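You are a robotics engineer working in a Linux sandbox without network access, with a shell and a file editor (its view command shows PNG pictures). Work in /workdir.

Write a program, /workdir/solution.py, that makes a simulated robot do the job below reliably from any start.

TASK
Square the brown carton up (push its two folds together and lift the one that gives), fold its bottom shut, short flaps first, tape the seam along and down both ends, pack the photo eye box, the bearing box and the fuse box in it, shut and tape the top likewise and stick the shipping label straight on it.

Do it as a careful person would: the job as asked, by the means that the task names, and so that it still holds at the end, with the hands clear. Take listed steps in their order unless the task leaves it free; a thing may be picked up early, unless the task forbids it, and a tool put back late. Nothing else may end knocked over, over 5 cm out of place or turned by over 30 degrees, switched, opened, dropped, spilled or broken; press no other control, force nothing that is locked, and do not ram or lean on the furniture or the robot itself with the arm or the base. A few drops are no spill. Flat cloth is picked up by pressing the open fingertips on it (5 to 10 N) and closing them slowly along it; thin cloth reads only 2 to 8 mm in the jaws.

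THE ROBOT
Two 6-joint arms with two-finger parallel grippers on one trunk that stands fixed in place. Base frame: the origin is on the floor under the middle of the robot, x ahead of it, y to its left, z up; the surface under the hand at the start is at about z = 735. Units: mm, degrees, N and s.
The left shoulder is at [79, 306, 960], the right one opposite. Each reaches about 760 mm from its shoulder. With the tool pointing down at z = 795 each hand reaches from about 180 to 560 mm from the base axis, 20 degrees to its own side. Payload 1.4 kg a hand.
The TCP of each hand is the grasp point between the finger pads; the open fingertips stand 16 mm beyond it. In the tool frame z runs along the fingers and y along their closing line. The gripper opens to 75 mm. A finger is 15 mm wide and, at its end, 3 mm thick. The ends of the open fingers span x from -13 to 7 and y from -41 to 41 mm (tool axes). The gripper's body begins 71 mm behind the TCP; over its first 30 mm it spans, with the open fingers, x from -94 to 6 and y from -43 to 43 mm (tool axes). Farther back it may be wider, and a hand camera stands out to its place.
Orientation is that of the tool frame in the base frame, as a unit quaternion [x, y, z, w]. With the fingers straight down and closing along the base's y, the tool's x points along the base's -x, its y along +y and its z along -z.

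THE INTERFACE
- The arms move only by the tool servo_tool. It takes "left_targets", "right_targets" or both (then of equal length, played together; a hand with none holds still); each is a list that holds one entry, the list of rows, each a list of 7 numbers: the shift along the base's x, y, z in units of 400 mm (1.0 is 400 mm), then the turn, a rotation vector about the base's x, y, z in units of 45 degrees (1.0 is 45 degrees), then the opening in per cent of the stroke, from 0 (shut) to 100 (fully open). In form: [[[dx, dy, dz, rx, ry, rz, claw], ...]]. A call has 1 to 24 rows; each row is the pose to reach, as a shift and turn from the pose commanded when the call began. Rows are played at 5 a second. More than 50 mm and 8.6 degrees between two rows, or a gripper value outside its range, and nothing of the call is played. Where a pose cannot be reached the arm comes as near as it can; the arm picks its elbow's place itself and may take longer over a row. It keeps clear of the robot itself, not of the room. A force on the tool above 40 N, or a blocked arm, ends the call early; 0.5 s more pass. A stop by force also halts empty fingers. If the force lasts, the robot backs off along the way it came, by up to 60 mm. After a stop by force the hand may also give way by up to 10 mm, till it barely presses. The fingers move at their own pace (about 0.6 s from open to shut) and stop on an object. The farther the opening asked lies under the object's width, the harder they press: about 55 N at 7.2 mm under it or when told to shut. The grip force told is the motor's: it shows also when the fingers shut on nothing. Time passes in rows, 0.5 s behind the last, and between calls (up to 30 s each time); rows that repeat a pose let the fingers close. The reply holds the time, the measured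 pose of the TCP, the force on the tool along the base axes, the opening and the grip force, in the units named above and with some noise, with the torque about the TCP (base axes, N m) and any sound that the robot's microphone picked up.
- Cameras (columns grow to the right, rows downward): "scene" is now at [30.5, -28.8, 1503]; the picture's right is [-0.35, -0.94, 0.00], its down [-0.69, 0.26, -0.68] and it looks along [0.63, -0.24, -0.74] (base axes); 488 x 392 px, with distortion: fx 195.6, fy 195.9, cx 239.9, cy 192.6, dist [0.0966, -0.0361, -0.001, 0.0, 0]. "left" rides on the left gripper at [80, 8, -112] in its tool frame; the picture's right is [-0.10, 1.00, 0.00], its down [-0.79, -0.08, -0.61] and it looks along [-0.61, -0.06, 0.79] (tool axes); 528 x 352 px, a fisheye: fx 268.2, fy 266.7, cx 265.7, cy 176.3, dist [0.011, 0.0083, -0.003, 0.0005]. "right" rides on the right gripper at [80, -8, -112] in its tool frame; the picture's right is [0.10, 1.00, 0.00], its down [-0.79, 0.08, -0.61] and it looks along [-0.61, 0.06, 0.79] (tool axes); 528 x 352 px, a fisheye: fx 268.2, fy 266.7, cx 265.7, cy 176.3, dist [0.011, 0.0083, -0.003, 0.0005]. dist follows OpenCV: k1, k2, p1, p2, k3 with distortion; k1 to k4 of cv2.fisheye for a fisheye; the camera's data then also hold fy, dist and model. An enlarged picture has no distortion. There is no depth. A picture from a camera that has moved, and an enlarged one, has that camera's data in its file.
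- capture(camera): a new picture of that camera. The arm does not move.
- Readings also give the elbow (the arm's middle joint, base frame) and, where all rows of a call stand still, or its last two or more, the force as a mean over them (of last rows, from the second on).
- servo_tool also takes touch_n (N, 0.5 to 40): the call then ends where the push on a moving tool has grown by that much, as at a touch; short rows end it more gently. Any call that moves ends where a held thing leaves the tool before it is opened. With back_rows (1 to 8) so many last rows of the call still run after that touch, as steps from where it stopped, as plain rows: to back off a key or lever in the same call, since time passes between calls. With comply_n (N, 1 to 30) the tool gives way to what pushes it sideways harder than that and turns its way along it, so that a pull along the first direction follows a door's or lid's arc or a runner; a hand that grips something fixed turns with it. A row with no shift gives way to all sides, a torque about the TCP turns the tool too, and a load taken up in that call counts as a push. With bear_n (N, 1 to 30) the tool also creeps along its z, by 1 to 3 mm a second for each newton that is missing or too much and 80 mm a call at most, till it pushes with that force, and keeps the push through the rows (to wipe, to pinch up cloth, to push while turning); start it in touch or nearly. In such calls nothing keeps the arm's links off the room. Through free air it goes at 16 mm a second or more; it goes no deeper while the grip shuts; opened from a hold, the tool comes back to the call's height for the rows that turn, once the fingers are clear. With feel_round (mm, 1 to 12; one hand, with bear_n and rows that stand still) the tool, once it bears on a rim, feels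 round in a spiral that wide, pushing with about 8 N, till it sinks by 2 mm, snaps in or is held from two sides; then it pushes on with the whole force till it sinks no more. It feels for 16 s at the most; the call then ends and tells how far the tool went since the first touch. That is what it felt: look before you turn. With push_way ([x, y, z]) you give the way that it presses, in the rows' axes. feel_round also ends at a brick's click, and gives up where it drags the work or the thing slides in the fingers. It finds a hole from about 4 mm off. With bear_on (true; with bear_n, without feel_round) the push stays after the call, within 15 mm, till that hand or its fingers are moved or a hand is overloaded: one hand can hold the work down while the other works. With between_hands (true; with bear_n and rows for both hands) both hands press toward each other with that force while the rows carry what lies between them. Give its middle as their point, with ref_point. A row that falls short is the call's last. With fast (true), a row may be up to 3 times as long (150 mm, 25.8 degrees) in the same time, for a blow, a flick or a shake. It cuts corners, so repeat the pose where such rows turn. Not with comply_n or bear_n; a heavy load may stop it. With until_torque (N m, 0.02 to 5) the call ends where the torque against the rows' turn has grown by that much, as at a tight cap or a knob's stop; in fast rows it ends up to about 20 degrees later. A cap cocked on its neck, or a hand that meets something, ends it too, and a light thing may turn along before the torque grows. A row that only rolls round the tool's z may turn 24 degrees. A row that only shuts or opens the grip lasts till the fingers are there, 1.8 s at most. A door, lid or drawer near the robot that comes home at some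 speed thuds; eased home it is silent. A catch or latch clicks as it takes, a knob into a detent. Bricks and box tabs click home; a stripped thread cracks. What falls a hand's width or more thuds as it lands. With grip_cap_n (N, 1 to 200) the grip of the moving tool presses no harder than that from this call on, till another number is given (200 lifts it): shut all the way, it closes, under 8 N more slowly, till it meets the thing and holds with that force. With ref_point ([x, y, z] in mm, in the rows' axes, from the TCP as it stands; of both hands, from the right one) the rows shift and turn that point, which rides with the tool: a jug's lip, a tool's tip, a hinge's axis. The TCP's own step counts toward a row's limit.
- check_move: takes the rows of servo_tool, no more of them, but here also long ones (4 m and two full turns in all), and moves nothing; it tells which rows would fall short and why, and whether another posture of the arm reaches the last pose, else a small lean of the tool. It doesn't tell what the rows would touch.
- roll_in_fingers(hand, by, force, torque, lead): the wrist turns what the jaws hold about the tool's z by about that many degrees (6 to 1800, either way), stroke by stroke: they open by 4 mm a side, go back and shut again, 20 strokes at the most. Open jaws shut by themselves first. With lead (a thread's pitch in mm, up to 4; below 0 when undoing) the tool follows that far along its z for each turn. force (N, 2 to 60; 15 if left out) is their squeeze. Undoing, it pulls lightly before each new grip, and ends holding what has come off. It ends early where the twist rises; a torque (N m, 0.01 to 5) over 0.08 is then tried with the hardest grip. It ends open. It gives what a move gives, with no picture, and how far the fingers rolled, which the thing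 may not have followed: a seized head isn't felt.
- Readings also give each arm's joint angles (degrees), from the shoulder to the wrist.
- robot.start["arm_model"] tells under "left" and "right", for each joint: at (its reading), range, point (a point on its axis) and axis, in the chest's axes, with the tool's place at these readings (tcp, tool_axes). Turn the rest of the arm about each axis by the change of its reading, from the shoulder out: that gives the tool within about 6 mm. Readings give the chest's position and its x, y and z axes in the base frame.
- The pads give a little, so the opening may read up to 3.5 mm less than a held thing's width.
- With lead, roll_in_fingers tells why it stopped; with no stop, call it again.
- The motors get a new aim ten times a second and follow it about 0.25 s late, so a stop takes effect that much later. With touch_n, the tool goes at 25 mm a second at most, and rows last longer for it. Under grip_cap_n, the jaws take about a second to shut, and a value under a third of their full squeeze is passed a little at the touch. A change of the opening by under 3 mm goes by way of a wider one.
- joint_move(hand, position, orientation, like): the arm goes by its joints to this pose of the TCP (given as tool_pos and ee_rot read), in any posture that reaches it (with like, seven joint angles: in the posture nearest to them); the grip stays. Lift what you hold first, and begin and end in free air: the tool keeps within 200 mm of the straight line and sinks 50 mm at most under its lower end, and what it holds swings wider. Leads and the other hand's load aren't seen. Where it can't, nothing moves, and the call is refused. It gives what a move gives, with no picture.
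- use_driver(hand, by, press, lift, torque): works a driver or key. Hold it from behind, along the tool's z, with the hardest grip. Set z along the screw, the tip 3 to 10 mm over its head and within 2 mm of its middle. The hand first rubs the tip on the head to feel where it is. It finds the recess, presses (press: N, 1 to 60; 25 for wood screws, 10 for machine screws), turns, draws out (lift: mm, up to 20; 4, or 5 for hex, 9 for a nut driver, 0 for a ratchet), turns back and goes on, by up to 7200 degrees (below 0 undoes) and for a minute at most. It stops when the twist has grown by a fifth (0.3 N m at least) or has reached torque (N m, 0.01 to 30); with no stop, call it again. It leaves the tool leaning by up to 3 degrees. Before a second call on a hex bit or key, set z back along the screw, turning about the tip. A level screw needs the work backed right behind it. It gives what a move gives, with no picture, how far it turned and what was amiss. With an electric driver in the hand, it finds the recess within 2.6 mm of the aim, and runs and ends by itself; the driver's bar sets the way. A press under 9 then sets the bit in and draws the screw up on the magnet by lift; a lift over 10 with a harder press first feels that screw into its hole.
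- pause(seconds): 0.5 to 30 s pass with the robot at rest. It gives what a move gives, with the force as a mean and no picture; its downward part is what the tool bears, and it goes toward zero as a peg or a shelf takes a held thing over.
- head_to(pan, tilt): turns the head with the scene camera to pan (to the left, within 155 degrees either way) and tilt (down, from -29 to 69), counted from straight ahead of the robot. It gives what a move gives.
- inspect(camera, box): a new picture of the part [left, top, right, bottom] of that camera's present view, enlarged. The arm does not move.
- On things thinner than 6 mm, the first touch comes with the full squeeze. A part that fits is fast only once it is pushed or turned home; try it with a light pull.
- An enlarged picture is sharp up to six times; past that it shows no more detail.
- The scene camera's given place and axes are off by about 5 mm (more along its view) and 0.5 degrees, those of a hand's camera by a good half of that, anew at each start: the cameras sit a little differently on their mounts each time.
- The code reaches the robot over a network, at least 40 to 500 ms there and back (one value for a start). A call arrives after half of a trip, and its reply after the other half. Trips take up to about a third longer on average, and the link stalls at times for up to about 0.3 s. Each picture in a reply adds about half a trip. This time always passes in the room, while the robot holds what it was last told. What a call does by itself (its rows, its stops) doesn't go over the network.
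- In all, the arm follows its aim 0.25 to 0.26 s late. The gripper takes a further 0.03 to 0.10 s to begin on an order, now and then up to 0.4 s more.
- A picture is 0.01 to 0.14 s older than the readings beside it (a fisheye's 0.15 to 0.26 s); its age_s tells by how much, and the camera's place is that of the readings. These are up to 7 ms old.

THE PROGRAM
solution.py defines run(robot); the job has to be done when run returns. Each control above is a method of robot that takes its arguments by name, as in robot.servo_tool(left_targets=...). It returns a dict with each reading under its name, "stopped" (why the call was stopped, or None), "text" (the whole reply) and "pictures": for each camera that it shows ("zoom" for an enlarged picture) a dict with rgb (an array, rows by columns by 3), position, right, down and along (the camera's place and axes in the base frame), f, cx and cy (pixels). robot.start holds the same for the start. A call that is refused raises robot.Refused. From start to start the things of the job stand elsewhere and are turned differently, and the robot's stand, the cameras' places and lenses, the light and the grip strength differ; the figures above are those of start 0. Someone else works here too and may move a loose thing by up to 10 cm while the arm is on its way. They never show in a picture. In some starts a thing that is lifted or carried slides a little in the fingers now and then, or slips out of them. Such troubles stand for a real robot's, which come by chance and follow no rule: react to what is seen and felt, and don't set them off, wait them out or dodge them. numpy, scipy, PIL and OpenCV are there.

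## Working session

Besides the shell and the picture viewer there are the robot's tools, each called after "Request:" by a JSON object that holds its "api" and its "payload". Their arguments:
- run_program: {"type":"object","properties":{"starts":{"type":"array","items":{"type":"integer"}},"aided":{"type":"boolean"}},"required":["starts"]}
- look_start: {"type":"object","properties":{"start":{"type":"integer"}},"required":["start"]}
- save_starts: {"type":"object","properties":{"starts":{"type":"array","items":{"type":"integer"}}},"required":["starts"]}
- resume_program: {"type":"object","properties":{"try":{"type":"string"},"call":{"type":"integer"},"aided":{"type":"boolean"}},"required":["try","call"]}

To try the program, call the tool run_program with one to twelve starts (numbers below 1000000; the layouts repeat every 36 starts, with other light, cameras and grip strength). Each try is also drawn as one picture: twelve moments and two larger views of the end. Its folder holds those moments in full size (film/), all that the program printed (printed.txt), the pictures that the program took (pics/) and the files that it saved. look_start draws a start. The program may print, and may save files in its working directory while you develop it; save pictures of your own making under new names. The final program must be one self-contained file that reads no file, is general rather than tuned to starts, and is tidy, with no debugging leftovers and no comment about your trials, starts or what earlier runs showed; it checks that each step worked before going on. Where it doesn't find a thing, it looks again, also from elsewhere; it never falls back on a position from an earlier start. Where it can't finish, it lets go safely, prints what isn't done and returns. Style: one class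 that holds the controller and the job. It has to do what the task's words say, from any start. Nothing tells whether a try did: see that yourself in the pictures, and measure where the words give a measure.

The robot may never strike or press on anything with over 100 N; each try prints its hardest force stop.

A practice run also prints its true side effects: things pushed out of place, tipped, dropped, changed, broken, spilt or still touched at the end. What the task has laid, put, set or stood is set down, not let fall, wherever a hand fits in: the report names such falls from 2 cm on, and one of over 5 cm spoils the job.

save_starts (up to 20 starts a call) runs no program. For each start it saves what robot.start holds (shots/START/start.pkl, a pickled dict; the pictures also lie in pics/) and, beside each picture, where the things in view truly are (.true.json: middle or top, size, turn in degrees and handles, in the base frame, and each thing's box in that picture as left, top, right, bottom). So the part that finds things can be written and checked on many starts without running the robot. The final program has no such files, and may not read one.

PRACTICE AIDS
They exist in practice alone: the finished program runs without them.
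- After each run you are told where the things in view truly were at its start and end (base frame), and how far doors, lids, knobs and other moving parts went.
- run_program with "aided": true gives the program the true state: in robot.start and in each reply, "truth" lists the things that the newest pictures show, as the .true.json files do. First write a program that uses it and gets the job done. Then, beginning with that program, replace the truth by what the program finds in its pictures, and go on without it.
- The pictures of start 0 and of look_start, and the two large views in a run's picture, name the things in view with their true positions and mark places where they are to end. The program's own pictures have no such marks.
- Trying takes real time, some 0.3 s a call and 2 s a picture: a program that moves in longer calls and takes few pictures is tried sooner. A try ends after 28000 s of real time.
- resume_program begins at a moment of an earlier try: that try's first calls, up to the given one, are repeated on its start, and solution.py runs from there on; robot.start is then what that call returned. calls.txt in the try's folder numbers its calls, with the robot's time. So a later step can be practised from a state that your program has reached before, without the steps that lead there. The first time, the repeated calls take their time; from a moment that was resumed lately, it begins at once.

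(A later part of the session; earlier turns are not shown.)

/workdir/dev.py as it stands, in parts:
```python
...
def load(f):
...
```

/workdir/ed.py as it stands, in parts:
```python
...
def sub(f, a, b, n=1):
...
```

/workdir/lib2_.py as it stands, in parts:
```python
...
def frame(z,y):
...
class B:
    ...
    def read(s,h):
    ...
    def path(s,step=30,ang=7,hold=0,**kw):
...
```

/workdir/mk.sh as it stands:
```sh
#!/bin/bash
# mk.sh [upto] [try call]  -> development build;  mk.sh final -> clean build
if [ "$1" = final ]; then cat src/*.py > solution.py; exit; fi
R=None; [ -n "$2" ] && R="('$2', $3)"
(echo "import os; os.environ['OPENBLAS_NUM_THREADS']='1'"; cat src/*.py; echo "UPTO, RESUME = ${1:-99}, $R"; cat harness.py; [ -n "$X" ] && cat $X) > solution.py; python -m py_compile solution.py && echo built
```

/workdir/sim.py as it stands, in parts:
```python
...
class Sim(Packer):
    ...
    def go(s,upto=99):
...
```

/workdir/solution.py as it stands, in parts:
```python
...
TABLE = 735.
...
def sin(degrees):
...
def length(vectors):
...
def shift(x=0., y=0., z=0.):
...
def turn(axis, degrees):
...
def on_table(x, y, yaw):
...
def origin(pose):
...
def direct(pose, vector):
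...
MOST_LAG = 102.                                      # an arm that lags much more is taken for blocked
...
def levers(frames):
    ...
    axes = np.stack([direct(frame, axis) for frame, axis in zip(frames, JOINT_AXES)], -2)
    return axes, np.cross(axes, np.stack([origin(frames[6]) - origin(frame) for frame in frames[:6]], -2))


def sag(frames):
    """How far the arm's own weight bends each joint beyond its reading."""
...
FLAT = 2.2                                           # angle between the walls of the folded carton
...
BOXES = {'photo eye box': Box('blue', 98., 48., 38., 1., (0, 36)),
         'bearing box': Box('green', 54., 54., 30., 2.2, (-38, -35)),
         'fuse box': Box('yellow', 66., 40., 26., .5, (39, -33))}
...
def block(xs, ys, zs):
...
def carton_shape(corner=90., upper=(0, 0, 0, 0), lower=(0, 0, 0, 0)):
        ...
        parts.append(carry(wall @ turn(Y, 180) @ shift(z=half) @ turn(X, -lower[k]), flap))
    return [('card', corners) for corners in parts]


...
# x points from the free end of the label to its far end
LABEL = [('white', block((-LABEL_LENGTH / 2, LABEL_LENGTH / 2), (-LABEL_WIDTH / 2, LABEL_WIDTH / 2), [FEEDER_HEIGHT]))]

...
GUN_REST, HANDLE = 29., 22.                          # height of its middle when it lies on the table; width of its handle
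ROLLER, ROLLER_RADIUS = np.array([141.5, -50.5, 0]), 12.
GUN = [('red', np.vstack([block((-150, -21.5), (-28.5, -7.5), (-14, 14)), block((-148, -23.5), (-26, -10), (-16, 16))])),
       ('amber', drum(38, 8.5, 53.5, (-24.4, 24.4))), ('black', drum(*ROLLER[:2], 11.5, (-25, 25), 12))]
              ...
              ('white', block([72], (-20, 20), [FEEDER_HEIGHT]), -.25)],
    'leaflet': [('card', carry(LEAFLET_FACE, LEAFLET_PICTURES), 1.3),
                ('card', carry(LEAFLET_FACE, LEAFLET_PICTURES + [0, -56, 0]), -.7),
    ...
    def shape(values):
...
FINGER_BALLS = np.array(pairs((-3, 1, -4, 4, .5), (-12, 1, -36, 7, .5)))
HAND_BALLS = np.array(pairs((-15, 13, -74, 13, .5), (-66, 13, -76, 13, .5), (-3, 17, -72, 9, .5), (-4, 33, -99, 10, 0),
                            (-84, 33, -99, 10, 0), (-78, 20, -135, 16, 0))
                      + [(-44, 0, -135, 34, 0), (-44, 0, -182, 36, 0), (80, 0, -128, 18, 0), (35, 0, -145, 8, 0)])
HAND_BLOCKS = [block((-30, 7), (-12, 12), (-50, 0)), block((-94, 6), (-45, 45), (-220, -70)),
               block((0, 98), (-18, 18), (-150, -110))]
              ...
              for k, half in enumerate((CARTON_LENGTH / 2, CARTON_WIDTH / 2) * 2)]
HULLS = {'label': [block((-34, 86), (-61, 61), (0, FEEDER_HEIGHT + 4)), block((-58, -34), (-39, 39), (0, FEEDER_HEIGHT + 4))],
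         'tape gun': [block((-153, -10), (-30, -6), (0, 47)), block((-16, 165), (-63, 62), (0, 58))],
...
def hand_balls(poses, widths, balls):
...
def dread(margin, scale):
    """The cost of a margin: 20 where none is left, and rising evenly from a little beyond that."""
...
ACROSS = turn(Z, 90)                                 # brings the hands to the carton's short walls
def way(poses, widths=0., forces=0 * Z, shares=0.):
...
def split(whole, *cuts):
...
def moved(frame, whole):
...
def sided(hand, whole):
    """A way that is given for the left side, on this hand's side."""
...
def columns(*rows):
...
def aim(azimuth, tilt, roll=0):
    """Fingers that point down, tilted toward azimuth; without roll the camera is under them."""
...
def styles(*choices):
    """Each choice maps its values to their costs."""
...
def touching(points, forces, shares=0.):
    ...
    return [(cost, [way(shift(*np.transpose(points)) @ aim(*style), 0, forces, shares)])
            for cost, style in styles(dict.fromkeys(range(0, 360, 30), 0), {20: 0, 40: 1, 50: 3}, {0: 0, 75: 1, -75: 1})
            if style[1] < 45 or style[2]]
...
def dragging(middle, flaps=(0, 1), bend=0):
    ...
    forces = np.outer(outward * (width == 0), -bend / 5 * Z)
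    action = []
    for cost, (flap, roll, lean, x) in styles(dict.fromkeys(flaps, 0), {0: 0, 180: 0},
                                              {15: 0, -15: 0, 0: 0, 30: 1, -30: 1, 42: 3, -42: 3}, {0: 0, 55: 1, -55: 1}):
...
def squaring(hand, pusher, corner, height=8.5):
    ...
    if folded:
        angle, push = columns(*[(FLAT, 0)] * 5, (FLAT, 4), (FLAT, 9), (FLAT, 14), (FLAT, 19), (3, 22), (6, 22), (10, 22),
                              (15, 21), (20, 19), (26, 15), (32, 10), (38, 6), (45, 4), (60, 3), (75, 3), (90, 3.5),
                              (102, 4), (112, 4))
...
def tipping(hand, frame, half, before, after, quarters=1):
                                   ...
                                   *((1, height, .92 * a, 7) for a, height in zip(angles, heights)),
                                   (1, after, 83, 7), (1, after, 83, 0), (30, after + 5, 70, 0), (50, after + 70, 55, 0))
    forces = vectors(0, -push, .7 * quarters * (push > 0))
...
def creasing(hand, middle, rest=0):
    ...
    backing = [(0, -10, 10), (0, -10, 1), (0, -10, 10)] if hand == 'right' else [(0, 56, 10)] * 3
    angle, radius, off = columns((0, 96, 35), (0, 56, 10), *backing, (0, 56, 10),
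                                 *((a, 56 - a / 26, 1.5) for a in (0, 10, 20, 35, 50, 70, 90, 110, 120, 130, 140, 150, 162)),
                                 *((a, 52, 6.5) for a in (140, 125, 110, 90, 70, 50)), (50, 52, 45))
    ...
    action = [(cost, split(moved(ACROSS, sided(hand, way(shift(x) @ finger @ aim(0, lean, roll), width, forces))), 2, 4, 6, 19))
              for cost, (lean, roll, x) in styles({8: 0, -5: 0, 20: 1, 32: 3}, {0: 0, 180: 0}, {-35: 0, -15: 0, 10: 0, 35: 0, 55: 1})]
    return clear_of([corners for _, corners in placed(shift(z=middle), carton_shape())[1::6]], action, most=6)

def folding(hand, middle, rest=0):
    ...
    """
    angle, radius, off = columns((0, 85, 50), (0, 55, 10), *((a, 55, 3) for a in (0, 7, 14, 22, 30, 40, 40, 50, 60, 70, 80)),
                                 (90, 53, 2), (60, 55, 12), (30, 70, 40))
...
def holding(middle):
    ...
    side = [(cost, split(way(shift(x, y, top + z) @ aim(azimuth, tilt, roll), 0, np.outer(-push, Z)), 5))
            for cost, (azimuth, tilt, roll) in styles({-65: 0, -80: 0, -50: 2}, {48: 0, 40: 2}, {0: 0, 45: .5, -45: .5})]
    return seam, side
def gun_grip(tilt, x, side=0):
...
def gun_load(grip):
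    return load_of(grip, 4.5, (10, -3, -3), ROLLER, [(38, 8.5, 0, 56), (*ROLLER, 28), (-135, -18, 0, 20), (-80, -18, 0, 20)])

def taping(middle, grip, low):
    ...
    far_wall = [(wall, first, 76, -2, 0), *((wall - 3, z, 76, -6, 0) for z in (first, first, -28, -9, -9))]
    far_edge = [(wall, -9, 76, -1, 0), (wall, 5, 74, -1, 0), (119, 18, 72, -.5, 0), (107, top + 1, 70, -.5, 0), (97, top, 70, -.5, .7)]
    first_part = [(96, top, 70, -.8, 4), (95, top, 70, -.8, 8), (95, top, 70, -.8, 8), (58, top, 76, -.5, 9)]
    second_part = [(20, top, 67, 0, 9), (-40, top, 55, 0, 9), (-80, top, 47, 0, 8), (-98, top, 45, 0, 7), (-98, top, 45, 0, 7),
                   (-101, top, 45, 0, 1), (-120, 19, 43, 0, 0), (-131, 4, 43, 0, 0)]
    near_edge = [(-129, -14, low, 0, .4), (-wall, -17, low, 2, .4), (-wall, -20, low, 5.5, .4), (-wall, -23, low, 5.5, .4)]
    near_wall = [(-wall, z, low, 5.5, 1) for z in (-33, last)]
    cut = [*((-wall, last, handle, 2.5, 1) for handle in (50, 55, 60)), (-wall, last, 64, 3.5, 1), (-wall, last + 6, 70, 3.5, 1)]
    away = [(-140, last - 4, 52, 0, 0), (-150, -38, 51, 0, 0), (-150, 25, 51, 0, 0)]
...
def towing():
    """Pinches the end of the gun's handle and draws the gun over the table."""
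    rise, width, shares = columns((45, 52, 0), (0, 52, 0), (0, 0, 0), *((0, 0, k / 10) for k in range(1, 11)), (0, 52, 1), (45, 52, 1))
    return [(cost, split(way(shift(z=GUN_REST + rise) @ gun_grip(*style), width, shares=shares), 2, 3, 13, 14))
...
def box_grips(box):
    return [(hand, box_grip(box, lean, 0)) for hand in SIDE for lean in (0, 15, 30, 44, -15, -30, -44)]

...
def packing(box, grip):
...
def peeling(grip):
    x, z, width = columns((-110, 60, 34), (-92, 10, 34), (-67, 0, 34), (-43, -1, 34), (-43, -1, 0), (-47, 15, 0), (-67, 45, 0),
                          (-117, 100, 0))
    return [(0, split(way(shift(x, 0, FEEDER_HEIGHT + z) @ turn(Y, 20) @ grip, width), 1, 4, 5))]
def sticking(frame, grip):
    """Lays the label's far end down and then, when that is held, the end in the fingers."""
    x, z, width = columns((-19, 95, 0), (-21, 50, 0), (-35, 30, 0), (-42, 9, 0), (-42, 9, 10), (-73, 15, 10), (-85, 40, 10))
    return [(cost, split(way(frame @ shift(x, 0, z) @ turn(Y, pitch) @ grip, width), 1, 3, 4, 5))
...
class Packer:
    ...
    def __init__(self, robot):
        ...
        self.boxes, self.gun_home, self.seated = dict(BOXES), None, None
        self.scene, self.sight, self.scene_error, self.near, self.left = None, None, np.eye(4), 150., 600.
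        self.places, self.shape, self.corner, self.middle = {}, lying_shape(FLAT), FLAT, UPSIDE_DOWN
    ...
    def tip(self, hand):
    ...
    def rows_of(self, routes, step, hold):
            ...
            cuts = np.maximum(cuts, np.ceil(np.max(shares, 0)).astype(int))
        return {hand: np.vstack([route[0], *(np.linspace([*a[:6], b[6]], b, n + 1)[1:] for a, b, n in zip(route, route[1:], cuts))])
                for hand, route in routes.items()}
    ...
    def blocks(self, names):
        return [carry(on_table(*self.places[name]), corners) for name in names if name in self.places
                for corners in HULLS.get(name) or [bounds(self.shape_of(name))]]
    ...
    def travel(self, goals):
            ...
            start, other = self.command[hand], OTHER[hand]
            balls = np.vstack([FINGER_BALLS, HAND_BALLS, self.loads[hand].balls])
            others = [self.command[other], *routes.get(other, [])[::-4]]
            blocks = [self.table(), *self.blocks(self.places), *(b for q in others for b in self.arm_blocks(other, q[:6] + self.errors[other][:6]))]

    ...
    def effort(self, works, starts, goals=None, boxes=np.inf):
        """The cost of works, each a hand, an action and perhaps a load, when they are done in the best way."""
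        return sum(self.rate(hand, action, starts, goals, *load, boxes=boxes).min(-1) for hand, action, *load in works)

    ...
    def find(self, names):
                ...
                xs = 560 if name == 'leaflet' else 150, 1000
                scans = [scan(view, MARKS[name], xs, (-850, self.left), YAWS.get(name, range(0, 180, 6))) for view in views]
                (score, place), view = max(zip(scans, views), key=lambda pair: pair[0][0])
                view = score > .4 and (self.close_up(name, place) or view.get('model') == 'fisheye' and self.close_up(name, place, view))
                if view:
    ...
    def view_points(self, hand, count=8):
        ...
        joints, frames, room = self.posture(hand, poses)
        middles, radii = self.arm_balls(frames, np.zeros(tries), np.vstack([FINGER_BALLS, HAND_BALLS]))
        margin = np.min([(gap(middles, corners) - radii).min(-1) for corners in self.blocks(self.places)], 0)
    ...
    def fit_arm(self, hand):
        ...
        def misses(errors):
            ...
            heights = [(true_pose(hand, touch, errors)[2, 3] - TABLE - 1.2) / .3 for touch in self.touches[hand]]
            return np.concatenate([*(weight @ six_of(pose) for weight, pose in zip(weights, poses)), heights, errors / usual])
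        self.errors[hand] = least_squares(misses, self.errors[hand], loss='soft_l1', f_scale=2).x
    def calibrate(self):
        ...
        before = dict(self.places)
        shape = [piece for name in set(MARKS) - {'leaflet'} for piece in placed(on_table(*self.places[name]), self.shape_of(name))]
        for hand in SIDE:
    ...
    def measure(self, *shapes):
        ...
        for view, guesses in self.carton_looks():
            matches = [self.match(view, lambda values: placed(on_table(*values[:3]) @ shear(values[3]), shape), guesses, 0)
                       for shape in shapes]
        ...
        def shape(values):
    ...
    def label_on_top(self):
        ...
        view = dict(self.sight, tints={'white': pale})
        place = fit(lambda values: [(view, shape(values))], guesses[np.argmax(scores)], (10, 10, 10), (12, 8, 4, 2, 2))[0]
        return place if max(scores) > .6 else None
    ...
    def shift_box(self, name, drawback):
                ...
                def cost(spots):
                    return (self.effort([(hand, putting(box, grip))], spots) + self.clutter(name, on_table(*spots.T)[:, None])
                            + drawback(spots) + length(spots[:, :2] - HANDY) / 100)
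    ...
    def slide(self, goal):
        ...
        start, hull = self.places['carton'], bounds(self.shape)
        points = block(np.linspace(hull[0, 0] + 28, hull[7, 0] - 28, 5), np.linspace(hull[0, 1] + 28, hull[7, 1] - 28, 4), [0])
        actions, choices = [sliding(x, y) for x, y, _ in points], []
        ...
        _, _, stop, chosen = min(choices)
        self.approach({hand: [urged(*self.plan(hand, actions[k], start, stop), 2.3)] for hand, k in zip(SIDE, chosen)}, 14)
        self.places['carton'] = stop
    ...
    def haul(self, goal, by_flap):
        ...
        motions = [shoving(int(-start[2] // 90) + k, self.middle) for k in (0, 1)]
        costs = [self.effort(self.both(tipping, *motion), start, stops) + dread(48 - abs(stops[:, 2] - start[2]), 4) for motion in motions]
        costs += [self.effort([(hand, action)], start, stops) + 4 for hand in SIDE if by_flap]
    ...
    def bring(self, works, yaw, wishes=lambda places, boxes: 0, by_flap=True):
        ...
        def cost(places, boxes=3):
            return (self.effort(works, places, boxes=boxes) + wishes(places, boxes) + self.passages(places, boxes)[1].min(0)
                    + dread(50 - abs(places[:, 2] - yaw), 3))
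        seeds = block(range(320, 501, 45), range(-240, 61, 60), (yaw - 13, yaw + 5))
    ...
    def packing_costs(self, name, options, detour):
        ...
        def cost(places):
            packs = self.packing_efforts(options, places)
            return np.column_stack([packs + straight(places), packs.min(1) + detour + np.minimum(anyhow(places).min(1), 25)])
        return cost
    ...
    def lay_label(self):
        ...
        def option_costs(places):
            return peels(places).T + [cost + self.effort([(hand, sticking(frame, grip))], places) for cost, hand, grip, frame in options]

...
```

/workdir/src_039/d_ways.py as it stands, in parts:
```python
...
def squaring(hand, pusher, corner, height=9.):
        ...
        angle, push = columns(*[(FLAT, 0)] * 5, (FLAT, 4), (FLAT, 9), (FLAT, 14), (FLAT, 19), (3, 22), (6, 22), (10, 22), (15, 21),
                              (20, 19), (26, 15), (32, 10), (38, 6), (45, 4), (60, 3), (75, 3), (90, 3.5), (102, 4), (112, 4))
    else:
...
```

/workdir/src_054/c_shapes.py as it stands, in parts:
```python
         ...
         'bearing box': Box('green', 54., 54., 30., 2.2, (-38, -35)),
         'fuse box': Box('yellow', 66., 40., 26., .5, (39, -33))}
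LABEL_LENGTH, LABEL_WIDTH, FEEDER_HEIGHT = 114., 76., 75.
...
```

```bash
cd /workdir && cat > wrap1.py <<'E'
import os, io, tokenize
F = {x[0]: 'src/' + x for x in os.listdir('src') if x.endswith('.py')}
L = {k: open('src_054/' + os.path.basename(p)).read().split('\n') for k, p in F.items()}
new = {k: {} for k in F}
def col(lines_before, head):
    """column after the innermost open bracket"""
    stack = []
    for line in [*lines_before, head]:
        q = None
        for i, ch in enumerate(line):
            if q:
                if ch == q: q = None
            elif ch in '\'"': q = ch
            elif ch == '#': break
            elif ch in '([{': stack.append(i + 1)
            elif ch in ')]}' and stack: stack.pop()
    return stack[-1]
def brk(f, n, *marks, back=0):
    text, out = L[f][n - 1], []
    for m in marks:
        assert text.count(m) == 1, (f, n, m, text.count(m))
        i = text.index(m)
        head = text[:i].rstrip()
        c = col(L[f][n - 1 - back:n - 1] + out, head)
        out.append(head); text = ' ' * c + text[i:]
    new[f][n] = out + [text]
def rep(f, n, text, count=1):
    ind = ' ' * (len(L[f][n - 1]) - len(L[f][n - 1].lstrip()))
    new[f][n] = [ind + t if t else t for t in text.split('\n')]
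    for k in range(1, count): new[f][n + k] = []

rep('c', 73, "GUN_REST, HANDLE = 29., 22.                          # height of its middle on the table; width of its handle")
brk('c', 75, 'block((-148')
brk('c', 101, "('white', block")
rep('c', 122, "there = maps[colour, round(z, -1)][border + i:i - border, border + j:j - border]\nscore = score + weight / len(points) * there")
brk('d', 24, 'block((-58')
rep('d', 86, "trials = (best[random.integers(len(best), size=count)]\n          + random.normal(size=(count, len(spread))) * spread / 1.9 ** k)")
rep('d', 197, "leans = {15: 0, -15: 0, 0: 0, 30: 1, -30: 1, 42: 3, -42: 3}\nfor cost, (flap, roll, lean, x) in styles(dict.fromkeys(flaps, 0), {0: 0, 180: 0}, leans, {0: 0, 55: 1, -55: 1}):", 2)
rep('d', 216, "angle, push = columns(*[(FLAT, 0)] * 5, (FLAT, 4), (FLAT, 9), (FLAT, 14), (FLAT, 19), (3, 22), (6, 22),\n"
              "                      (10, 22), (15, 21), (20, 19), (26, 15), (32, 10), (38, 6), (45, 4), (60, 3), (75, 3),\n"
              "                      (90, 3.5), (102, 4), (112, 4))", 3)
rep('d', 240, "tilts = {0: 0, 40: 2} if hand == pusher else {0: 0, 40: 1, 50: 3}\n"
              "for cost, (azimuth, least, roll) in styles({0: 0, 15: .5, -15: .5, 30: 2, -30: 2, 45: 5}, tilts, {90: 0, -90: 0}):", 2)
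rep('d', 248, '"""Open fingertips squeeze the carton, take it along and tip it away from the robot, by a quarter turn or none.')
brk('d', 256, '(30, after + 5', back=2)
brk('d', 260, '{90: 0')
rep('d', 290, "angles = 0, 10, 20, 35, 50, 70, 90, 110, 120, 130, 140, 150, 162\n"
              "angle, radius, off = columns((0, 96, 35), (0, 56, 10), *backing, (0, 56, 10),\n"
              "                             *((a, 56 - a / 26, 1.5) for a in angles),", 2)
rep('d', 299, "action = []\n"
              "for cost, (lean, roll, x) in styles({8: 0, -5: 0, 20: 1, 32: 3}, {0: 0, 180: 0},\n"
              "                                    {-35: 0, -15: 0, 10: 0, 35: 0, 55: 1}):\n"
              "    whole = way(shift(x) @ finger @ aim(0, lean, roll), width, forces)\n"
              "    action.append((cost, split(moved(ACROSS, sided(hand, whole)), 2, 4, 6, 19)))", 2)
brk('d', 309, '*((a, 55, 3)')
rep('d', 313, "forces = inward * push[:, None]\nreturn [(cost, split(sided(hand, way(shift(0, y, z) @ aim(azimuth - 90, tilt, roll), 0, forces)), 2, 14))")
brk('d', 326, '{0: 0, 45')
rep('d', 331, '"""The hand\'s pose on the gun\'s handle. If it leans to the side, the gun turns with it as the fingers shut."""')
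brk('d', 344, '[(38, 8.5')
brk('d', 358, '(107, top')
rep('d', 360, "second_part = [(20, top, 67, 0, 9), (-40, top, 55, 0, 9), (-80, top, 47, 0, 8), (-98, top, 45, 0, 7),\n"
              "               (-98, top, 45, 0, 7), (-101, top, 45, 0, 1), (-120, 19, 43, 0, 0), (-131, 4, 43, 0, 0)]", 2)
brk('d', 362, '(-wall, -20')
brk('d', 364, '(-wall, last, 64')
brk('d', 376, '(0, 52, 1)')
rep('d', 383, "poses = shift(z=np.array([rise, rise / 2, 0, 0, 6, rise])) @ grip\nreturn split(way(poses, (width, width, width, 0, 0, 0)), 1, 3, 4)")
rep('d', 425, "slants = {(25, 0): 0, (42, 0): 0, (5, 180): 0, (25, 180): 0, (-18, 180): 1, (-35, 180): 3}\n"
              "for cost, (side, (tilt, roll)) in styles({0: 0, 22: 1, -22: 1}, slants):", 2)
rep('d', 428, "poses = turn(Z, direction) @ shift(x, 0, up) @ turn(X, side) @ aim(0, tilt, roll)\naction.append((cost, [way(poses, 22, shares=shares)]))")
rep('d', 459, "x, z, width = columns((-110, 60, 34), (-92, 10, 34), (-67, 0, 34), (-43, -1, 34), (-43, -1, 0), (-47, 15, 0),\n"
              "                      (-67, 45, 0), (-117, 100, 0))", 2)
brk('d', 466, '(-73, 15')
rep('d', 479, "spots, dab = [(45, 0), (15, 0), (-15, 0), (-45, 0)], [(12, 0), (0, 6), (0, 6), (12, 0)]\n"
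              "x, y, z, push = columns((*spots[0], 60, 0), *((*spot, *row) for spot in spots for row in dab), (*spots[-1], 60, 0))", 3)
brk('e', 9, "'leaflet'")
brk('e', 35, 'for hand in')
rep('e', 77, "moments = (np.cross(direct(frames[6], load.point), forces)\n           + np.cross(direct(frames[6], load.centre), load.weight * Z))")
rep('e', 81, "give = give * (MOST_LAG / np.maximum(lag, MOST_LAG))[..., None]\nreturn joints - self.errors[hand][:6] - sag(frames) + give, lag")
rep('e', 89, '"""Whether a stop came of empty fingers leaving the card, or of friction in an arm that is in its place."""')
rep('e', 104, "swings = abs(np.diff(route[:, :6], axis=0)).max(1)\nshares = length(steps[:, :3]) / step, length(steps[:, 3:]) / 7, swings / 7")
brk('e', 106, 'for a, b, n')
rep('e', 110, '"""Plays the first of the rows. Gives how many were done, why they stopped, and how far hands fell short."""')
rep('e', 173, '"""The joints stick: repeats a way till it ends right along these axes. Gives the shift that this took."""')
brk('e', 222, '*(b for q')
rep('e', 227, "straight = start[:6] + t * (goal - start)[:6]\nbowed = straight + sin(180 * t) * bends[..., :6] + sin(360 * t) * bends[..., 6:]")
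brk('e', 232, 'for frame in')
brk('e', 320, 'self.left')
brk('f', 49, 'key=')
brk('f', 69, 'for view in')
brk('f', 71, 'or view.get')
rep('f', 115, "free = (room > 8) & (margin > 55) & (origin(poses)[:, 2] > TABLE + 120) & (poses[:, 2, 2] < -.55)\njoints = joints[free][:150]")
rep('f', 118, "unlike = length((joints[:, None] - chosen) * (2, 1, 1, 1, 1, .7)).min(1)\nchosen = np.vstack([chosen, joints[unlike.argmax()]])")
brk('f', 129, 'heights, errors')
brk('f', 135, 'for piece in')
rep('f', 162, "around = block(range(-120, 121, 40), range(-120, 121, 40), (-40, -20, 0, 20, 40))\nyield self.zoom(middle, 900), place + around")
rep('f', 166, '"""The place and angle near these at which shape(values) suits a view best, and the share of outline met."""')
rep('f', 172, '"""Measures the carton, which may be askew, and tells which of these shapes it has, if any are given."""')
brk('f', 175, 'guesses, 0)')
brk('f', 190, 'key=')
rep('f', 205, '"""Checks with the camera of a hand come for a thing that it still lies there. Gives the shift to make."""')
rep('f', 239, '"""The share of the seam that is more deeply coloured than the card beside it, in the last picture."""')
brk('f', 252, '(12, 8, 4')
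brk('f', 257, 'for cost, style')
rep('g', 19, '"""Puts back what the hands hold, and takes them clear. One that can\'t move yet is tried after the other."""')
rep('g', 29, "rise = max(60 * (tip[2, 3] < 1000), *over, 0)\nself.follow({hand: way(shift(z=np.array([0, rise])) @ tip, width)})")
rep('g', 76, '"""Sets down what the hand holds, on the table if a place is given. A box that catches is tried aside."""')
rep('g', 105, '"""Carries a box to the spot with the least drawback; if no hand gets round it, it is only pushed free."""')
brk('g', 117, '+ self.clutter')
brk('g', 156, 'np.linspace(hull[0, 1]')
brk('g', 162, 'for hand in')
rep('g', 164, "costs = (left[:, None] + right + dread(apart - 60, 40) + dread(leftward - 110, 20) + lopsided / 12\n         + 12 * (1 - share))")
brk('g', 167, 'for hand, k')
rep('g', 185, '"""Takes the standing carton toward a place: between both hands, or by a long flap if allowed and easier."""')
rep('g', 187, "asides = block((0, -30), (0, -45, 45), [0])\nstops = np.vstack([goal, *(start + share * (goal - start) + asides for share in (.75, .5, .3))])")
brk('g', 189, 'for motion in')
brk('g', 217, 'for hand, action')
rep('g', 227, '"""The first stops and the costs of the carton\'s two ways to these places: straight and by the near edge."""')
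rep('g', 236, "return (self.effort(works, places, boxes=boxes) + wishes(places, boxes)\n        + self.passages(places, boxes)[1].min(0) + dread(50 - abs(places[:, 2] - yaw), 3))", 2)
rep('g', 263, '"""The drawback of a box at any spots, for the carton\'s way by stop to goal and for the works there."""')
rep('g', 269, "for middles in hand_balls(on_table(*goal) @ whole.poses, whole.widths, BALLS):\n    balls += zip(middles, BALLS[:, 3])", 2)
rep('g', 395, "phases = [moved(on_table(*place), whole) for whole in action[best][1]]\nreturn gun_grip(*GUN_GRIPS[best][1][:2]), phases, costs.min()")
rep('g', 457, '"""Takes the gun behind the carton, anew if it slides far in the fingers. Gives the phases of taping."""')
rep('g', 472, '"""Rolls the tape up the far wall, a little aside if it is not heard to run. Gives the phases for that line."""')
rep('g', 486, '"""Runs the gun on and cuts the tape. Tells if that ran in one piece.\n\nThe left hand gives way once the tape holds the flaps.\n"""')
rep('h', 6, "actions = [packing(box, grip) for grip in grips]\nfits = [(min(cost for cost, _ in action), k, action) for k, action in enumerate(actions) if action]")
rep('h', 19, "balls, radii = self.arm_balls(self.posture(hand, whole.poses)[1], whole.widths, BALLS)")
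rep('h', 41, '"""A function of the carton\'s places: the options\' costs, and last that of laying the box elsewhere first."""')
brk('h', 48, 'packs.min(1) + detour')
brk('h', 53, 'for name in')
rep('h', 87, '"""The grips that peel best, each for both halves of the top: a cost, a hand, a grip and the label\'s frame."""')
brk('h', 97, 'for corners in')
brk('h', 100, 'for cost, hand')
brk('h', 103, 'for hand in')
rep('h', 155, """def shut(end):
    return [(f'fold the short flaps of the {end}', self.fold_short_flaps),
            (f'fold the long flaps and tape the seam of the {end}', self.tape_shut)]
return [('find the things', self.survey),
        ('locate the hands', self.calibrate),
        ('make room', self.clear_table),
        ('square the carton up', self.square_up),
        ('stand it bottom up', self.stand_up),
        *shut('bottom'),
        ('lay it on end', self.lay_on_end),
        ('set it upright', self.set_upright),
        *((f'pack the {name}', lambda name=name: self.pack(name)) for name in BOXES),
        *shut('top'),
        ('put the tape gun back', self.return_gun),
        ('lay the label on', self.lay_label),
        ('press the label on', self.press_label)]""", 7)
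for k, p in F.items():
    out = []
    for n, line in enumerate(L[k], 1): out += new[k].get(n, [line])
    open(p, 'w').write('\n'.join(out))
from ed import sub
sub('d', "HAND_BLOCKS = [", "BALLS = np.vstack([FINGER_BALLS, HAND_BALLS])\nHAND_BLOCKS = [")
sub('f', "np.vstack([FINGER_BALLS, HAND_BALLS])", "BALLS")
sub('e', "np.vstack([FINGER_BALLS, HAND_BALLS, self.loads[hand].balls])", "np.vstack([BALLS, self.loads[hand].balls])")
E
python wrap1.py && ./mk.sh final && python -m py_compile solution.py && awk 'length > 120 {print NR": "$0}' solution.py; wc solution.py; diff -r src_054 src | grep -v '^<' | grep -v '^---' | grep '^>' | cut -c3- 
```

```text
  2331  15205 123893 solution.py
GUN_REST, HANDLE = 29., 22.                          # height of its middle on the table; width of its handle
GUN = [('red', np.vstack([block((-150, -21.5), (-28.5, -7.5), (-14, 14)),
                          block((-148, -23.5), (-26, -10), (-16, 16))])),
    'label': [('white', ring(42, 28, FEEDER_HEIGHT), 1),
              ('white', block((0, 35, 70), (-49, 49), [FEEDER_HEIGHT]), -.75),
                there = maps[colour, round(z, -1)][border + i:i - border, border + j:j - border]
                score = score + weight / len(points) * there
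BALLS = np.vstack([FINGER_BALLS, HAND_BALLS])
HULLS = {'label': [block((-34, 86), (-61, 61), (0, FEEDER_HEIGHT + 4)),
                   block((-58, -34), (-39, 39), (0, FEEDER_HEIGHT + 4))],
        trials = (best[random.integers(len(best), size=count)]
                  + random.normal(size=(count, len(spread))) * spread / 1.9 ** k)
    leans = {15: 0, -15: 0, 0: 0, 30: 1, -30: 1, 42: 3, -42: 3}
    for cost, (flap, roll, lean, x) in styles(dict.fromkeys(flaps, 0), {0: 0, 180: 0}, leans, {0: 0, 55: 1, -55: 1}):
        angle, push = columns(*[(FLAT, 0)] * 5, (FLAT, 4), (FLAT, 9), (FLAT, 14), (FLAT, 19), (3, 22), (6, 22),
                              (10, 22), (15, 21), (20, 19), (26, 15), (32, 10), (38, 6), (45, 4), (60, 3), (75, 3),
                              (90, 3.5), (102, 4), (112, 4))
    tilts = {0: 0, 40: 2} if hand == pusher else {0: 0, 40: 1, 50: 3}
    for cost, (azimuth, least, roll) in styles({0: 0, 15: .5, -15: .5, 30: 2, -30: 2, 45: 5}, tilts, {90: 0, -90: 0}):
    """Open fingertips squeeze the carton, take it along and tip it away from the robot, by a quarter turn or none.
                                   (1, after, 83, 7), (1, after, 83, 0),
                                   (30, after + 5, 70, 0), (50, after + 70, 55, 0))
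    for cost, (cone, first, roll) in styles({34: 0, 44: 1, 54: 4}, dict.fromkeys((30, 15, 45, 60, 0), 0),
                                            {90: 0, -90: 0}):
    angles = 0, 10, 20, 35, 50, 70, 90, 110, 120, 130, 140, 150, 162
                                 *((a, 56 - a / 26, 1.5) for a in angles),
    action = []
    for cost, (lean, roll, x) in styles({8: 0, -5: 0, 20: 1, 32: 3}, {0: 0, 180: 0},
                                        {-35: 0, -15: 0, 10: 0, 35: 0, 55: 1}):
        whole = way(shift(x) @ finger @ aim(0, lean, roll), width, forces)
        action.append((cost, split(moved(ACROSS, sided(hand, whole)), 2, 4, 6, 19)))
    angle, radius, off = columns((0, 85, 50), (0, 55, 10),
                                 *((a, 55, 3) for a in (0, 7, 14, 22, 30, 40, 40, 50, 60, 70, 80)),
    forces = inward * push[:, None]
    return [(cost, split(sided(hand, way(shift(0, y, z) @ aim(azimuth - 90, tilt, roll), 0, forces)), 2, 14))
            for cost, (azimuth, tilt, roll) in styles({-65: 0, -80: 0, -50: 2}, {48: 0, 40: 2},
                                                      {0: 0, 45: .5, -45: .5})]
    """The hand's pose on the gun's handle. If it leans to the side, the gun turns with it as the fingers shut."""
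    return load_of(grip, 4.5, (10, -3, -3), ROLLER,
                   [(38, 8.5, 0, 56), (*ROLLER, 28), (-135, -18, 0, 20), (-80, -18, 0, 20)])
    far_edge = [(wall, -9, 76, -1, 0), (wall, 5, 74, -1, 0), (119, 18, 72, -.5, 0),
                (107, top + 1, 70, -.5, 0), (97, top, 70, -.5, .7)]
    second_part = [(20, top, 67, 0, 9), (-40, top, 55, 0, 9), (-80, top, 47, 0, 8), (-98, top, 45, 0, 7),
                   (-98, top, 45, 0, 7), (-101, top, 45, 0, 1), (-120, 19, 43, 0, 0), (-131, 4, 43, 0, 0)]
    near_edge = [(-129, -14, low, 0, .4), (-wall, -17, low, 2, .4),
                 (-wall, -20, low, 5.5, .4), (-wall, -23, low, 5.5, .4)]
    cut = [*((-wall, last, handle, 2.5, 1) for handle in (50, 55, 60)),
           (-wall, last, 64, 3.5, 1), (-wall, last + 6, 70, 3.5, 1)]
    rise, width, shares = columns((45, 52, 0), (0, 52, 0), (0, 0, 0), *((0, 0, k / 10) for k in range(1, 11)),
                                  (0, 52, 1), (45, 52, 1))
    poses = shift(z=np.array([rise, rise / 2, 0, 0, 6, rise])) @ grip
    return split(way(poses, (width, width, width, 0, 0, 0)), 1, 3, 4)
    slants = {(25, 0): 0, (42, 0): 0, (5, 180): 0, (25, 180): 0, (-18, 180): 1, (-35, 180): 3}
    for cost, (side, (tilt, roll)) in styles({0: 0, 22: 1, -22: 1}, slants):
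        poses = turn(Z, direction) @ shift(x, 0, up) @ turn(X, side) @ aim(0, tilt, roll)
        action.append((cost, [way(poses, 22, shares=shares)]))
    x, z, width = columns((-110, 60, 34), (-92, 10, 34), (-67, 0, 34), (-43, -1, 34), (-43, -1, 0), (-47, 15, 0),
                          (-67, 45, 0), (-117, 100, 0))
    x, z, width = columns((-19, 95, 0), (-21, 50, 0), (-35, 30, 0), (-42, 9, 0), (-42, 9, 10),
                          (-73, 15, 10), (-85, 40, 10))
    spots, dab = [(45, 0), (15, 0), (-15, 0), (-45, 0)], [(12, 0), (0, 6), (0, 6), (12, 0)]
    x, y, z, push = columns((*spots[0], 60, 0), *((*spot, *row) for spot in spots for row in dab), (*spots[-1], 60, 0))
YAWS = {'carton': range(0, 360, 6), 'tape gun': range(0, 360, 6), 'label': range(-60, 61, 6),
        'leaflet': range(-40, 41, 4)}
        self.mounts = {hand: inverse(self.read_pose(hand)) @ view_of(robot.start['pictures'][hand])['pose']
                       for hand in SIDE}
        moments = (np.cross(direct(frames[6], load.point), forces)
                   + np.cross(direct(frames[6], load.centre), load.weight * Z))
        give = give * (MOST_LAG / np.maximum(lag, MOST_LAG))[..., None]
        return joints - self.errors[hand][:6] - sag(frames) + give, lag
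        """Whether a stop came of empty fingers leaving the card, or of friction in an arm that is in its place."""
            swings = abs(np.diff(route[:, :6], axis=0)).max(1)
            shares = length(steps[:, :3]) / step, length(steps[:, 3:]) / 7, swings / 7
        return {hand: np.vstack([route[0], *(np.linspace([*a[:6], b[6]], b, n + 1)[1:]
                                             for a, b, n in zip(route, route[1:], cuts))])
        """Plays the first of the rows. Gives how many were done, why they stopped, and how far hands fell short."""
        """The joints stick: repeats a way till it ends right along these axes. Gives the shift that this took."""
            balls = np.vstack([BALLS, self.loads[hand].balls])
            blocks = [self.table(), *self.blocks(self.places),
                      *(b for q in others for b in self.arm_blocks(other, q[:6] + self.errors[other][:6]))]
                straight = start[:6] + t * (goal - start)[:6]
                bowed = straight + sin(180 * t) * bends[..., :6] + sin(360 * t) * bends[..., 6:]
                frames = [shift(*self.errors[hand][6:9]) @ frame
                          for frame in arm_frames(hand, path + self.errors[hand][:6])]
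        edge = np.minimum(corners[..., 0].min(-1) - max(self.near - OVERHANG, TRUNK_FRONT),
                          self.left - corners[..., 1].max(-1))
            place = min((settle(view, shape, guess)[0] for guess in (place, opposite)),
                        key=lambda guess: slot_light(view, guess))
                scans = [scan(view, MARKS[name], xs, (-850, self.left), YAWS.get(name, range(0, 180, 6)))
                         for view in views]
                view = score > .4 and (self.close_up(name, place)
                                       or view.get('model') == 'fisheye' and self.close_up(name, place, view))
        middles, radii = self.arm_balls(frames, np.zeros(tries), BALLS)
        free = (room > 8) & (margin > 55) & (origin(poses)[:, 2] > TABLE + 120) & (poses[:, 2, 2] < -.55)
        joints = joints[free][:150]
            unlike = length((joints[:, None] - chosen) * (2, 1, 1, 1, 1, .7)).min(1)
            chosen = np.vstack([chosen, joints[unlike.argmax()]])
            return np.concatenate([*(weight @ six_of(pose) for weight, pose in zip(weights, poses)),
                                   heights, errors / usual])
        shape = [piece for name in set(MARKS) - {'leaflet'}
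                 for piece in placed(on_table(*self.places[name]), self.shape_of(name))]
            around = block(range(-120, 121, 40), range(-120, 121, 40), (-40, -20, 0, 20, 40))
            yield self.zoom(middle, 900), place + around
        """The place and angle near these at which shape(values) suits a view best, and the share of outline met."""
        """Measures the carton, which may be askew, and tells which of these shapes it has, if any are given."""
            matches = [self.match(view, lambda values: placed(on_table(*values[:3]) @ shear(values[3]), shape),
                                  guesses, 0)
            values, share = max((self.match(view, shape, guesses, corner) for corner in (8, 45, 90)),
                                key=lambda pair: pair[1])
        """Checks with the camera of a hand come for a thing that it still lies there. Gives the shift to make."""
        """The share of the seam that is more deeply coloured than the card beside it, in the last picture."""
        place = fit(lambda values: [(view, shape(values))], guesses[np.argmax(scores)], (10, 10, 10),
                    (12, 8, 4, 2, 2))[0]
        above = [(cost, [way(shift(z=230) @ aim(*style))])
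                 for cost, style in styles(dict.fromkeys(range(0, 360, 30), 0), {0: 0, 20: 1})]
        """Puts back what the hands hold, and takes them clear. One that can't move yet is tried after the other."""
                    rise = max(60 * (tip[2, 3] < 1000), *over, 0)
                    self.follow({hand: way(shift(z=np.array([0, rise])) @ tip, width)})
        """Sets down what the hand holds, on the table if a place is given. A box that catches is tried aside."""
        """Carries a box to the spot with the least drawback; if no hand gets round it, it is only pushed free."""
                    return (self.effort([(hand, putting(box, grip))], spots)
                            + self.clutter(name, on_table(*spots.T)[:, None])
        points = block(np.linspace(hull[0, 0] + 28, hull[7, 0] - 28, 5),
                       np.linspace(hull[0, 1] + 28, hull[7, 1] - 28, 4), [0])
            left, right = (np.array([self.rate(hand, action, start, stop).min() for action in actions])
                           for hand in SIDE)
            costs = (left[:, None] + right + dread(apart - 60, 40) + dread(leftward - 110, 20) + lopsided / 12
                     + 12 * (1 - share))
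        self.approach({hand: [urged(*self.plan(hand, actions[k], start, stop), 2.3)]
                       for hand, k in zip(SIDE, chosen)}, 14)
        """Takes the standing carton toward a place: between both hands, or by a long flap if allowed and easier."""
        asides = block((0, -30), (0, -45, 45), [0])
        stops = np.vstack([goal, *(start + share * (goal - start) + asides for share in (.75, .5, .3))])
        costs = [self.effort(self.both(tipping, *motion), start, stops) + dread(48 - abs(stops[:, 2] - start[2]), 4)
                 for motion in motions]
        plans = {hand: self.plan(hand, action, self.places['carton'], goal)
                 for hand, action in self.both(tipping, *motion)}
        """The first stops and the costs of the carton's two ways to these places: straight and by the near edge."""
            return (self.effort(works, places, boxes=boxes) + wishes(places, boxes)
                    + self.passages(places, boxes)[1].min(0) + dread(50 - abs(places[:, 2] - yaw), 3))
        """The drawback of a box at any spots, for the carton's way by stop to goal and for the works there."""
            for middles in hand_balls(on_table(*goal) @ whole.poses, whole.widths, BALLS):
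                balls += zip(middles, BALLS[:, 3])
        phases = [moved(on_table(*place), whole) for whole in action[best][1]]
        return gun_grip(*GUN_GRIPS[best][1][:2]), phases, costs.min()
        """Takes the gun behind the carton, anew if it slides far in the fingers. Gives the phases of taping."""
        """Rolls the tape up the far wall, a little aside if it is not heard to run. Gives the phases for that line."""
        """Runs the gun on and cuts the tape. Tells if that ran in one piece.

        The left hand gives way once the tape holds the flaps.
        """
            actions = [packing(box, grip) for grip in grips]
            fits = [(min(cost for cost, _ in action), k, action) for k, action in enumerate(actions) if action]
                balls, radii = self.arm_balls(self.posture(hand, whole.poses)[1], whole.widths, BALLS)
        """A function of the carton's places: the options' costs, and last that of laying the box elsewhere first."""
            return np.column_stack([packs + straight(places),
                                    packs.min(1) + detour + np.minimum(anyhow(places).min(1), 25)])
        costs = {name: self.packing_costs(name, self.packing_options(name), detour)
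                 for name in BOXES if name in self.places}
        """The grips that peel best, each for both halves of the top: a cost, a hand, a grip and the label's frame."""
            return [corners for joints in self.posture(hand, chain(stick[2:]).poses[[0, -1]])[0]
                    for corners in self.arm_blocks(hand, joints)]
            return peels(places).T + [cost + self.effort([(hand, sticking(frame, grip))], places)
                                      for cost, hand, grip, frame in options]
            pins = {hand: self.effort([(OTHER[hand], pinning(options[0][3] @ shift(y=-30))[::4])], places)
                    for hand in SIDE}
        def shut(end):
            return [(f'fold the short flaps of the {end}', self.fold_short_flaps),
                    (f'fold the long flaps and tape the seam of the {end}', self.tape_shut)]
        return [('find the things', self.survey),
                ('locate the hands', self.calibrate),
                ('make room', self.clear_table),
                ('square the carton up', self.square_up),
                ('stand it bottom up', self.stand_up),
                *shut('bottom'),
                ('lay it on end', self.lay_on_end),
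                ('set it upright', self.set_upright),
                *shut('top'),
                ('put the tape gun back', self.return_gun),
                ('lay the label on', self.lay_label),
                ('press the label on', self.press_label)]
```

```bash
cd /workdir && cat sim.py; cat dev.py
```

```text
"""Offline planning test: perfect perception, kinematic arms."""
from dev import *
LAY=pickle.load(open('/workdir/layouts.pkl','rb'))
FIX={6:dict(edges=(324,400)),10:dict(edges=(224,420)),9:{'tape gun':(450,-520,0)},28:{'tape gun':(440,-536,10)},24:{'tape gun':(520,-500,12)},35:{'tape gun':(500,-620,12)},
     4:{'tape gun':(625,-616,25)},1:{'leaflet':(652,-434,1)}}
class Fake:
    class Refused(Exception): pass
    def __init__(s,n): s.start=pickle.load(open(f'/workdir/shots/{n}/start.pkl','rb'))
    def pause(s,**k): return s.start
class Sim(Packer):
    def __init__(s,n,verbose):
        super().__init__(Fake(n)); s.n=n; s.rows=0; s.log=[]; s.verbose=verbose; s.bent=False; s.worst=0
        for h in SIDE: s.errors[h][[3,6]]=3,12
    def say(s,t): s.log.append(t)
    def survey(s):
        P=dict(LAY[s.n],**FIX.get(s.n,{})); s.near,s.left=P.pop('edges'); s.places={k:np.array(v,float) for k,v in P.items()}
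    def calibrate(s): s.say('views %d %d'%tuple(len(np.unique(s.view_points(h),axis=0)) for h in SIDE))
    def refind(s,name): pass
    def confirm(s,hand,name): s.expect=22 if name=='tape gun' else BOXES[name].wide; return np.eye(4)
    def fit_arm(s,h): pass
    def hand_view(s,h): pass
    def gun_seat(s): return s.returns['right'][2], True
    def measure(s,*shapes):
        s.stand_back()
        if shapes: s.shape=shapes[0]
        return 0
    def tape_cover(s): return 1
    def long_leans(s): return np.zeros(2)
    labelled=0
    def label_on_top(s):
        s.labelled+=1; return np.array([0,30,0.]) if s.labelled>1 else None
    def push_box(s,n): a=s.places[n]; super().push_box(n); s.say('PUSH %s %s'%(n[:5],(s.places[n]-a).round()))
    def squeeze(s,m,g,sh,friction=0):
        super().squeeze(m,g,sh,friction)
        if friction: s.say('shove%d %s'%(m[1],s.places['carton'].round()))
    def measure_corner(s):
        s.stand_back()
        if s.bent: s.corner=90; s.shape=lying_shape(90)
    def break_open(s,p): s.bent=True; return True
    def drag(s,h,n,p,w,g): s.expect=w; super().drag(h,n,p,w,g); s.say('%s %s'%('drag' if n=='carton' else 'TOW!',s.places[n].round()))
    def set_down(s,h,n,ph,place=None):
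        if place is None:
            F=inverse(on_table(*s.places['carton'])); q,fr,_=s.posture(h,ph[0].poses[-1]); m=carry(F@fr[4],WRIST_MOTOR)
            s.say('%s q6=%.0f gap=%.0f'%(h[0],q[5],min(gap(m,c).min() for c in OPEN_WALLS)))
        super().set_down(h,n,ph,place)
    def slide(s,g): super().slide(g); s.say('slide %s'%s.places['carton'].round())
    def shift_box(s,n,d): k=len(s.log); super().shift_box(n,d); s.log[k:]=[x for x in s.log[k:] if 'PUSH' in x]; s.say('BOX %s %s'%(n[:5],s.places[n].round()))
    def tip_over(s,*a): super().tip_over(*a); s.say('tip %s'%s.places['carton'].round())
    def opening(s,h): return s.expect
    def tip(s,h): return s.last[h]
    last={}
    def follow(s,ways,*a,**k):
        for h,w in ways.items(): s.last[h]=w.poses[-1]
        super().follow(ways,*a,**k)
    def roll(s,t,h):
        super().roll(t,h)
        return ['rip']
    def drive(s,routes,step=36,hold=0,patience=2):
        for h,r in routes.items(): s.command[h]=r[-1]
        s.rows+=max(map(len,routes.values()))+hold+3
    def travel(s,goals):
        if not s.verbose>1: return s.drive({h:g[None] for h,g in goals.items()})
        super().travel(goals)
    def plan(s,hand,action,start=None,goal=None,load=EMPTY,blocks=()):
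        c=s.rate(hand,action,s.places['carton'] if start is None else start,goal,load,blocks=blocks)
        if sys._getframe(1).f_code.co_name=='lay_label' and 'peel' not in sys._getframe(1).f_locals: return super().plan(hand,action,start,goal,load,blocks)
        if sys._getframe(1).f_code.co_name!='shift_box' and c.min()>s.worst: s.worst=c.min(); s.where=s.stepname
        s.say('%s%.0f'%(hand[0],c.min())+('!' if c.min()>20 else ''))
        return super().plan(hand,action,start,goal,load,blocks)
    def retry(s,work,*a,**k): return work(*a)
    def go(s,upto=99):
        for name,step in s.steps()[:upto]:
            t=time.time(); s.log=[]; s.stepname=name
            try: step()
            except RuntimeError as e:
                print(s.n,'FAIL',name,e,*s.log); return
            if (s.verbose==1 or s.verbose==-1 and 'pack' in name) or any('!' in x or 'PUSH' in x for x in s.log) or sum('BOX' in x for x in s.log)>2: print(f'{s.n:2d} {name[:22]:22s} {time.time()-t:4.1f}s',*s.log,flush=True)
        print(s.n,'done worst %.0f'%s.worst,s.where[:22],'rows',s.rows,flush=True)
if __name__=='__main__':
    for n in eval(sys.argv[1]): Sim(n,int(sys.argv[2])).go(int(sys.argv[3]) if len(sys.argv)>3 else 99)
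import glob,json,pickle,time,sys,os
os.environ.setdefault('OMP_NUM_THREADS','1'); os.environ.setdefault('OPENBLAS_NUM_THREADS','1')
_all=f'/tmp/all_{os.getpid()}.py'
open(_all,'w').write(''.join(open(f).read() for f in sorted(glob.glob('/workdir/src/*.py'))))
exec(compile(open(_all).read(),_all,'exec'))
np.set_printoptions(precision=1,suppress=True,linewidth=200)
def load(f):
    c=json.load(open(f[:-4]+'.json')); c['rgb']=cv2.imread(f)[...,::-1].copy(); return c
def draw(view,shape,im=None,col=(0,255,0),s=1):
    if im is None: im=cv2.resize(np.ascontiguousarray(view['rgb'][...,::-1]),None,fx=s,fy=s,interpolation=cv2.INTER_CUBIC)
    for c,V in shape:
        r=(project(view,outline(view,V,10)@V)+.5)*s-.5
        cv2.polylines(im,[np.round(r*16).astype(np.int32)],True,col,1,cv2.LINE_AA,4)
    return im
def tile(ims,cols,f='v/m.png'):
    h=max(i.shape[0] for i in ims);w=max(i.shape[1] for i in ims)
    ims=[np.pad(i,((0,h-i.shape[0]),(0,w-i.shape[1]),(0,0))) for i in ims]; ims+=[ims[0]*0]*(-len(ims)%cols)
    cv2.imwrite(f,np.vstack([np.hstack(ims[i:i+cols]) for i in range(0,len(ims),cols)]))
def tp(t,dyaw=0): return np.array([*t['centre'][:2],t['yaw']+dyaw])
class _U(pickle.Unpickler):
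    def find_class(s,m,n):
        return globals()[n] if n in globals() and not m.startswith('numpy') and m!='builtins' else super().find_class(m,n)
def job_at(run,call):
    k,st=_U(open(f'/workdir/runs/{run}/state_{call}.pkl','rb')).load()
    j=Packer.__new__(Packer); j.__dict__.update({'gun_home':None,**st},loads=dict.fromkeys(SIDE,EMPTY),returns={},homes={},adrift=set()); j.boxes={n:Box(*st.get('boxes',BOXES)[n]) for n in BOXES}; return j
def zoom_at(run,call):
    """the zoom picture of this inspect call"""
    calls=[int(l.split()[0]) for l in open(f'/workdir/runs/{run}/calls.txt') if 'inspect' in l]
    return sorted(glob.glob(f'/workdir/runs/{run}/pics/*zoom.png'))[calls.index(call)]
def zoom_after(run,call):
    return zoom_at(run,min(int(l.split()[0]) for l in open(f'/workdir/runs/{run}/calls.txt') if 'inspect' in l and int(l.split()[0])>call))
def pic_at(run,call):
    """the picture of this capture or inspect call"""
    calls=[int(l.split()[0]) for l in open(f'/workdir/runs/{run}/calls.txt') if 'inspect' in l or 'capture' in l]
    fs=[f for f in sorted(glob.glob(f'/workdir/runs/{run}/pics/*.png')) if not os.path.basename(f).startswith('000')]
    return fs[calls.index(call)]
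def caps(run,a,b,kind='capture'):
    return [int(l.split()[0]) for l in open(f'/workdir/runs/{run}/calls.txt') if kind in l and a<=int(l.split()[0])<=b]
```

```bash
cd /workdir && cat > same.py <<'E'
import ast, glob
def funcs(d):
    t = ast.parse(''.join(open(f).read() for f in sorted(glob.glob(d + '/*.py')))); out = {}
    for n in ast.walk(t):
        if isinstance(n, (ast.FunctionDef, ast.ClassDef, ast.Module)) and ast.get_docstring(n): n.body = n.body[1:]
    for n in t.body:
        for m in (n.body if isinstance(n, ast.ClassDef) else [n]):
            out[getattr(m, 'name', None) or ast.unparse(m).split('=')[0]] = ast.dump(m)
    return out
import sys
a, b = funcs(sys.argv[1]), funcs('src')
print([k for k in {**a, **b} if a.get(k) != b.get(k)])
E
python same.py src_054
cat > hs.py <<'E'
import sys, re, hashlib
d = sys.argv[1]
code = open('dev.py').read().replace('/workdir/src/', f'/workdir/{d}/') + open('sim.py').read().replace('from dev import *', '').split("if __name__")[0]
exec(code)
H = hashlib.md5(); _d = Sim.drive
def drive(s, routes, *a, **k):
    for h, r in routes.items():
        H.update(np.round(r, 5).tobytes())
    for h, r in s.rows_of(routes, 14, 1).items(): H.update(np.round(r, 5).tobytes())
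    _d(s, routes, *a, **k)
Sim.drive = drive
s = Sim(4, 2); s.go()
for a in (pushing(BOXES['fuse box'], 90), squaring('left', 'left', 60), dragging(UPRIGHT, [1], 22)):
    for c, ph in a: H.update(np.round(chain(ph).poses, 6).tobytes() + str(c).encode())
v = view_of(load('runs/054_start34/pics/006_zoom.png'))
print(scan(v, MARKS['tape gun'], (150, 1000), (-850, 400), range(0, 360, 12)))
for h in SIDE: H.update(np.round(s.view_points(h), 5).tobytes())
print(H.hexdigest(), [n for n, _ in s.steps()])
E
(python hs.py src_054 > s1.txt 2>&1 &); python hs.py src > s2.txt 2>&1; sleep 8; tail -4 s1.txt; tail -4 s2.txt
```

```text
['scan', 'dragging', 'squaring', 'creasing', 'folding', 'taking', 'pushing', 'dabbing', 'orders', 'rows_of', 'travel', 'view_points', 'carton_looks', 'let_go', 'haul', 'intrusion', 'choose_gun_grip', 'packing_options', 'pick_costs', 'steps', 'BALLS ']
  File "/tmp/all_20805.py", line 1411, in view_points
    others = np.mean([(*self.places[name][:2], TABLE) for name in (*BOXES, 'label')], 0)
                        ~~~~~~~~~~~^^^^^^
KeyError: 'photo eye box'
  File "/tmp/all_20806.py", line 1446, in view_points
    others = np.mean([(*self.places[name][:2], TABLE) for name in (*BOXES, 'label')], 0)
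                        ~~~~~~~~~~~^^^^^^
KeyError: 'photo eye box'
```

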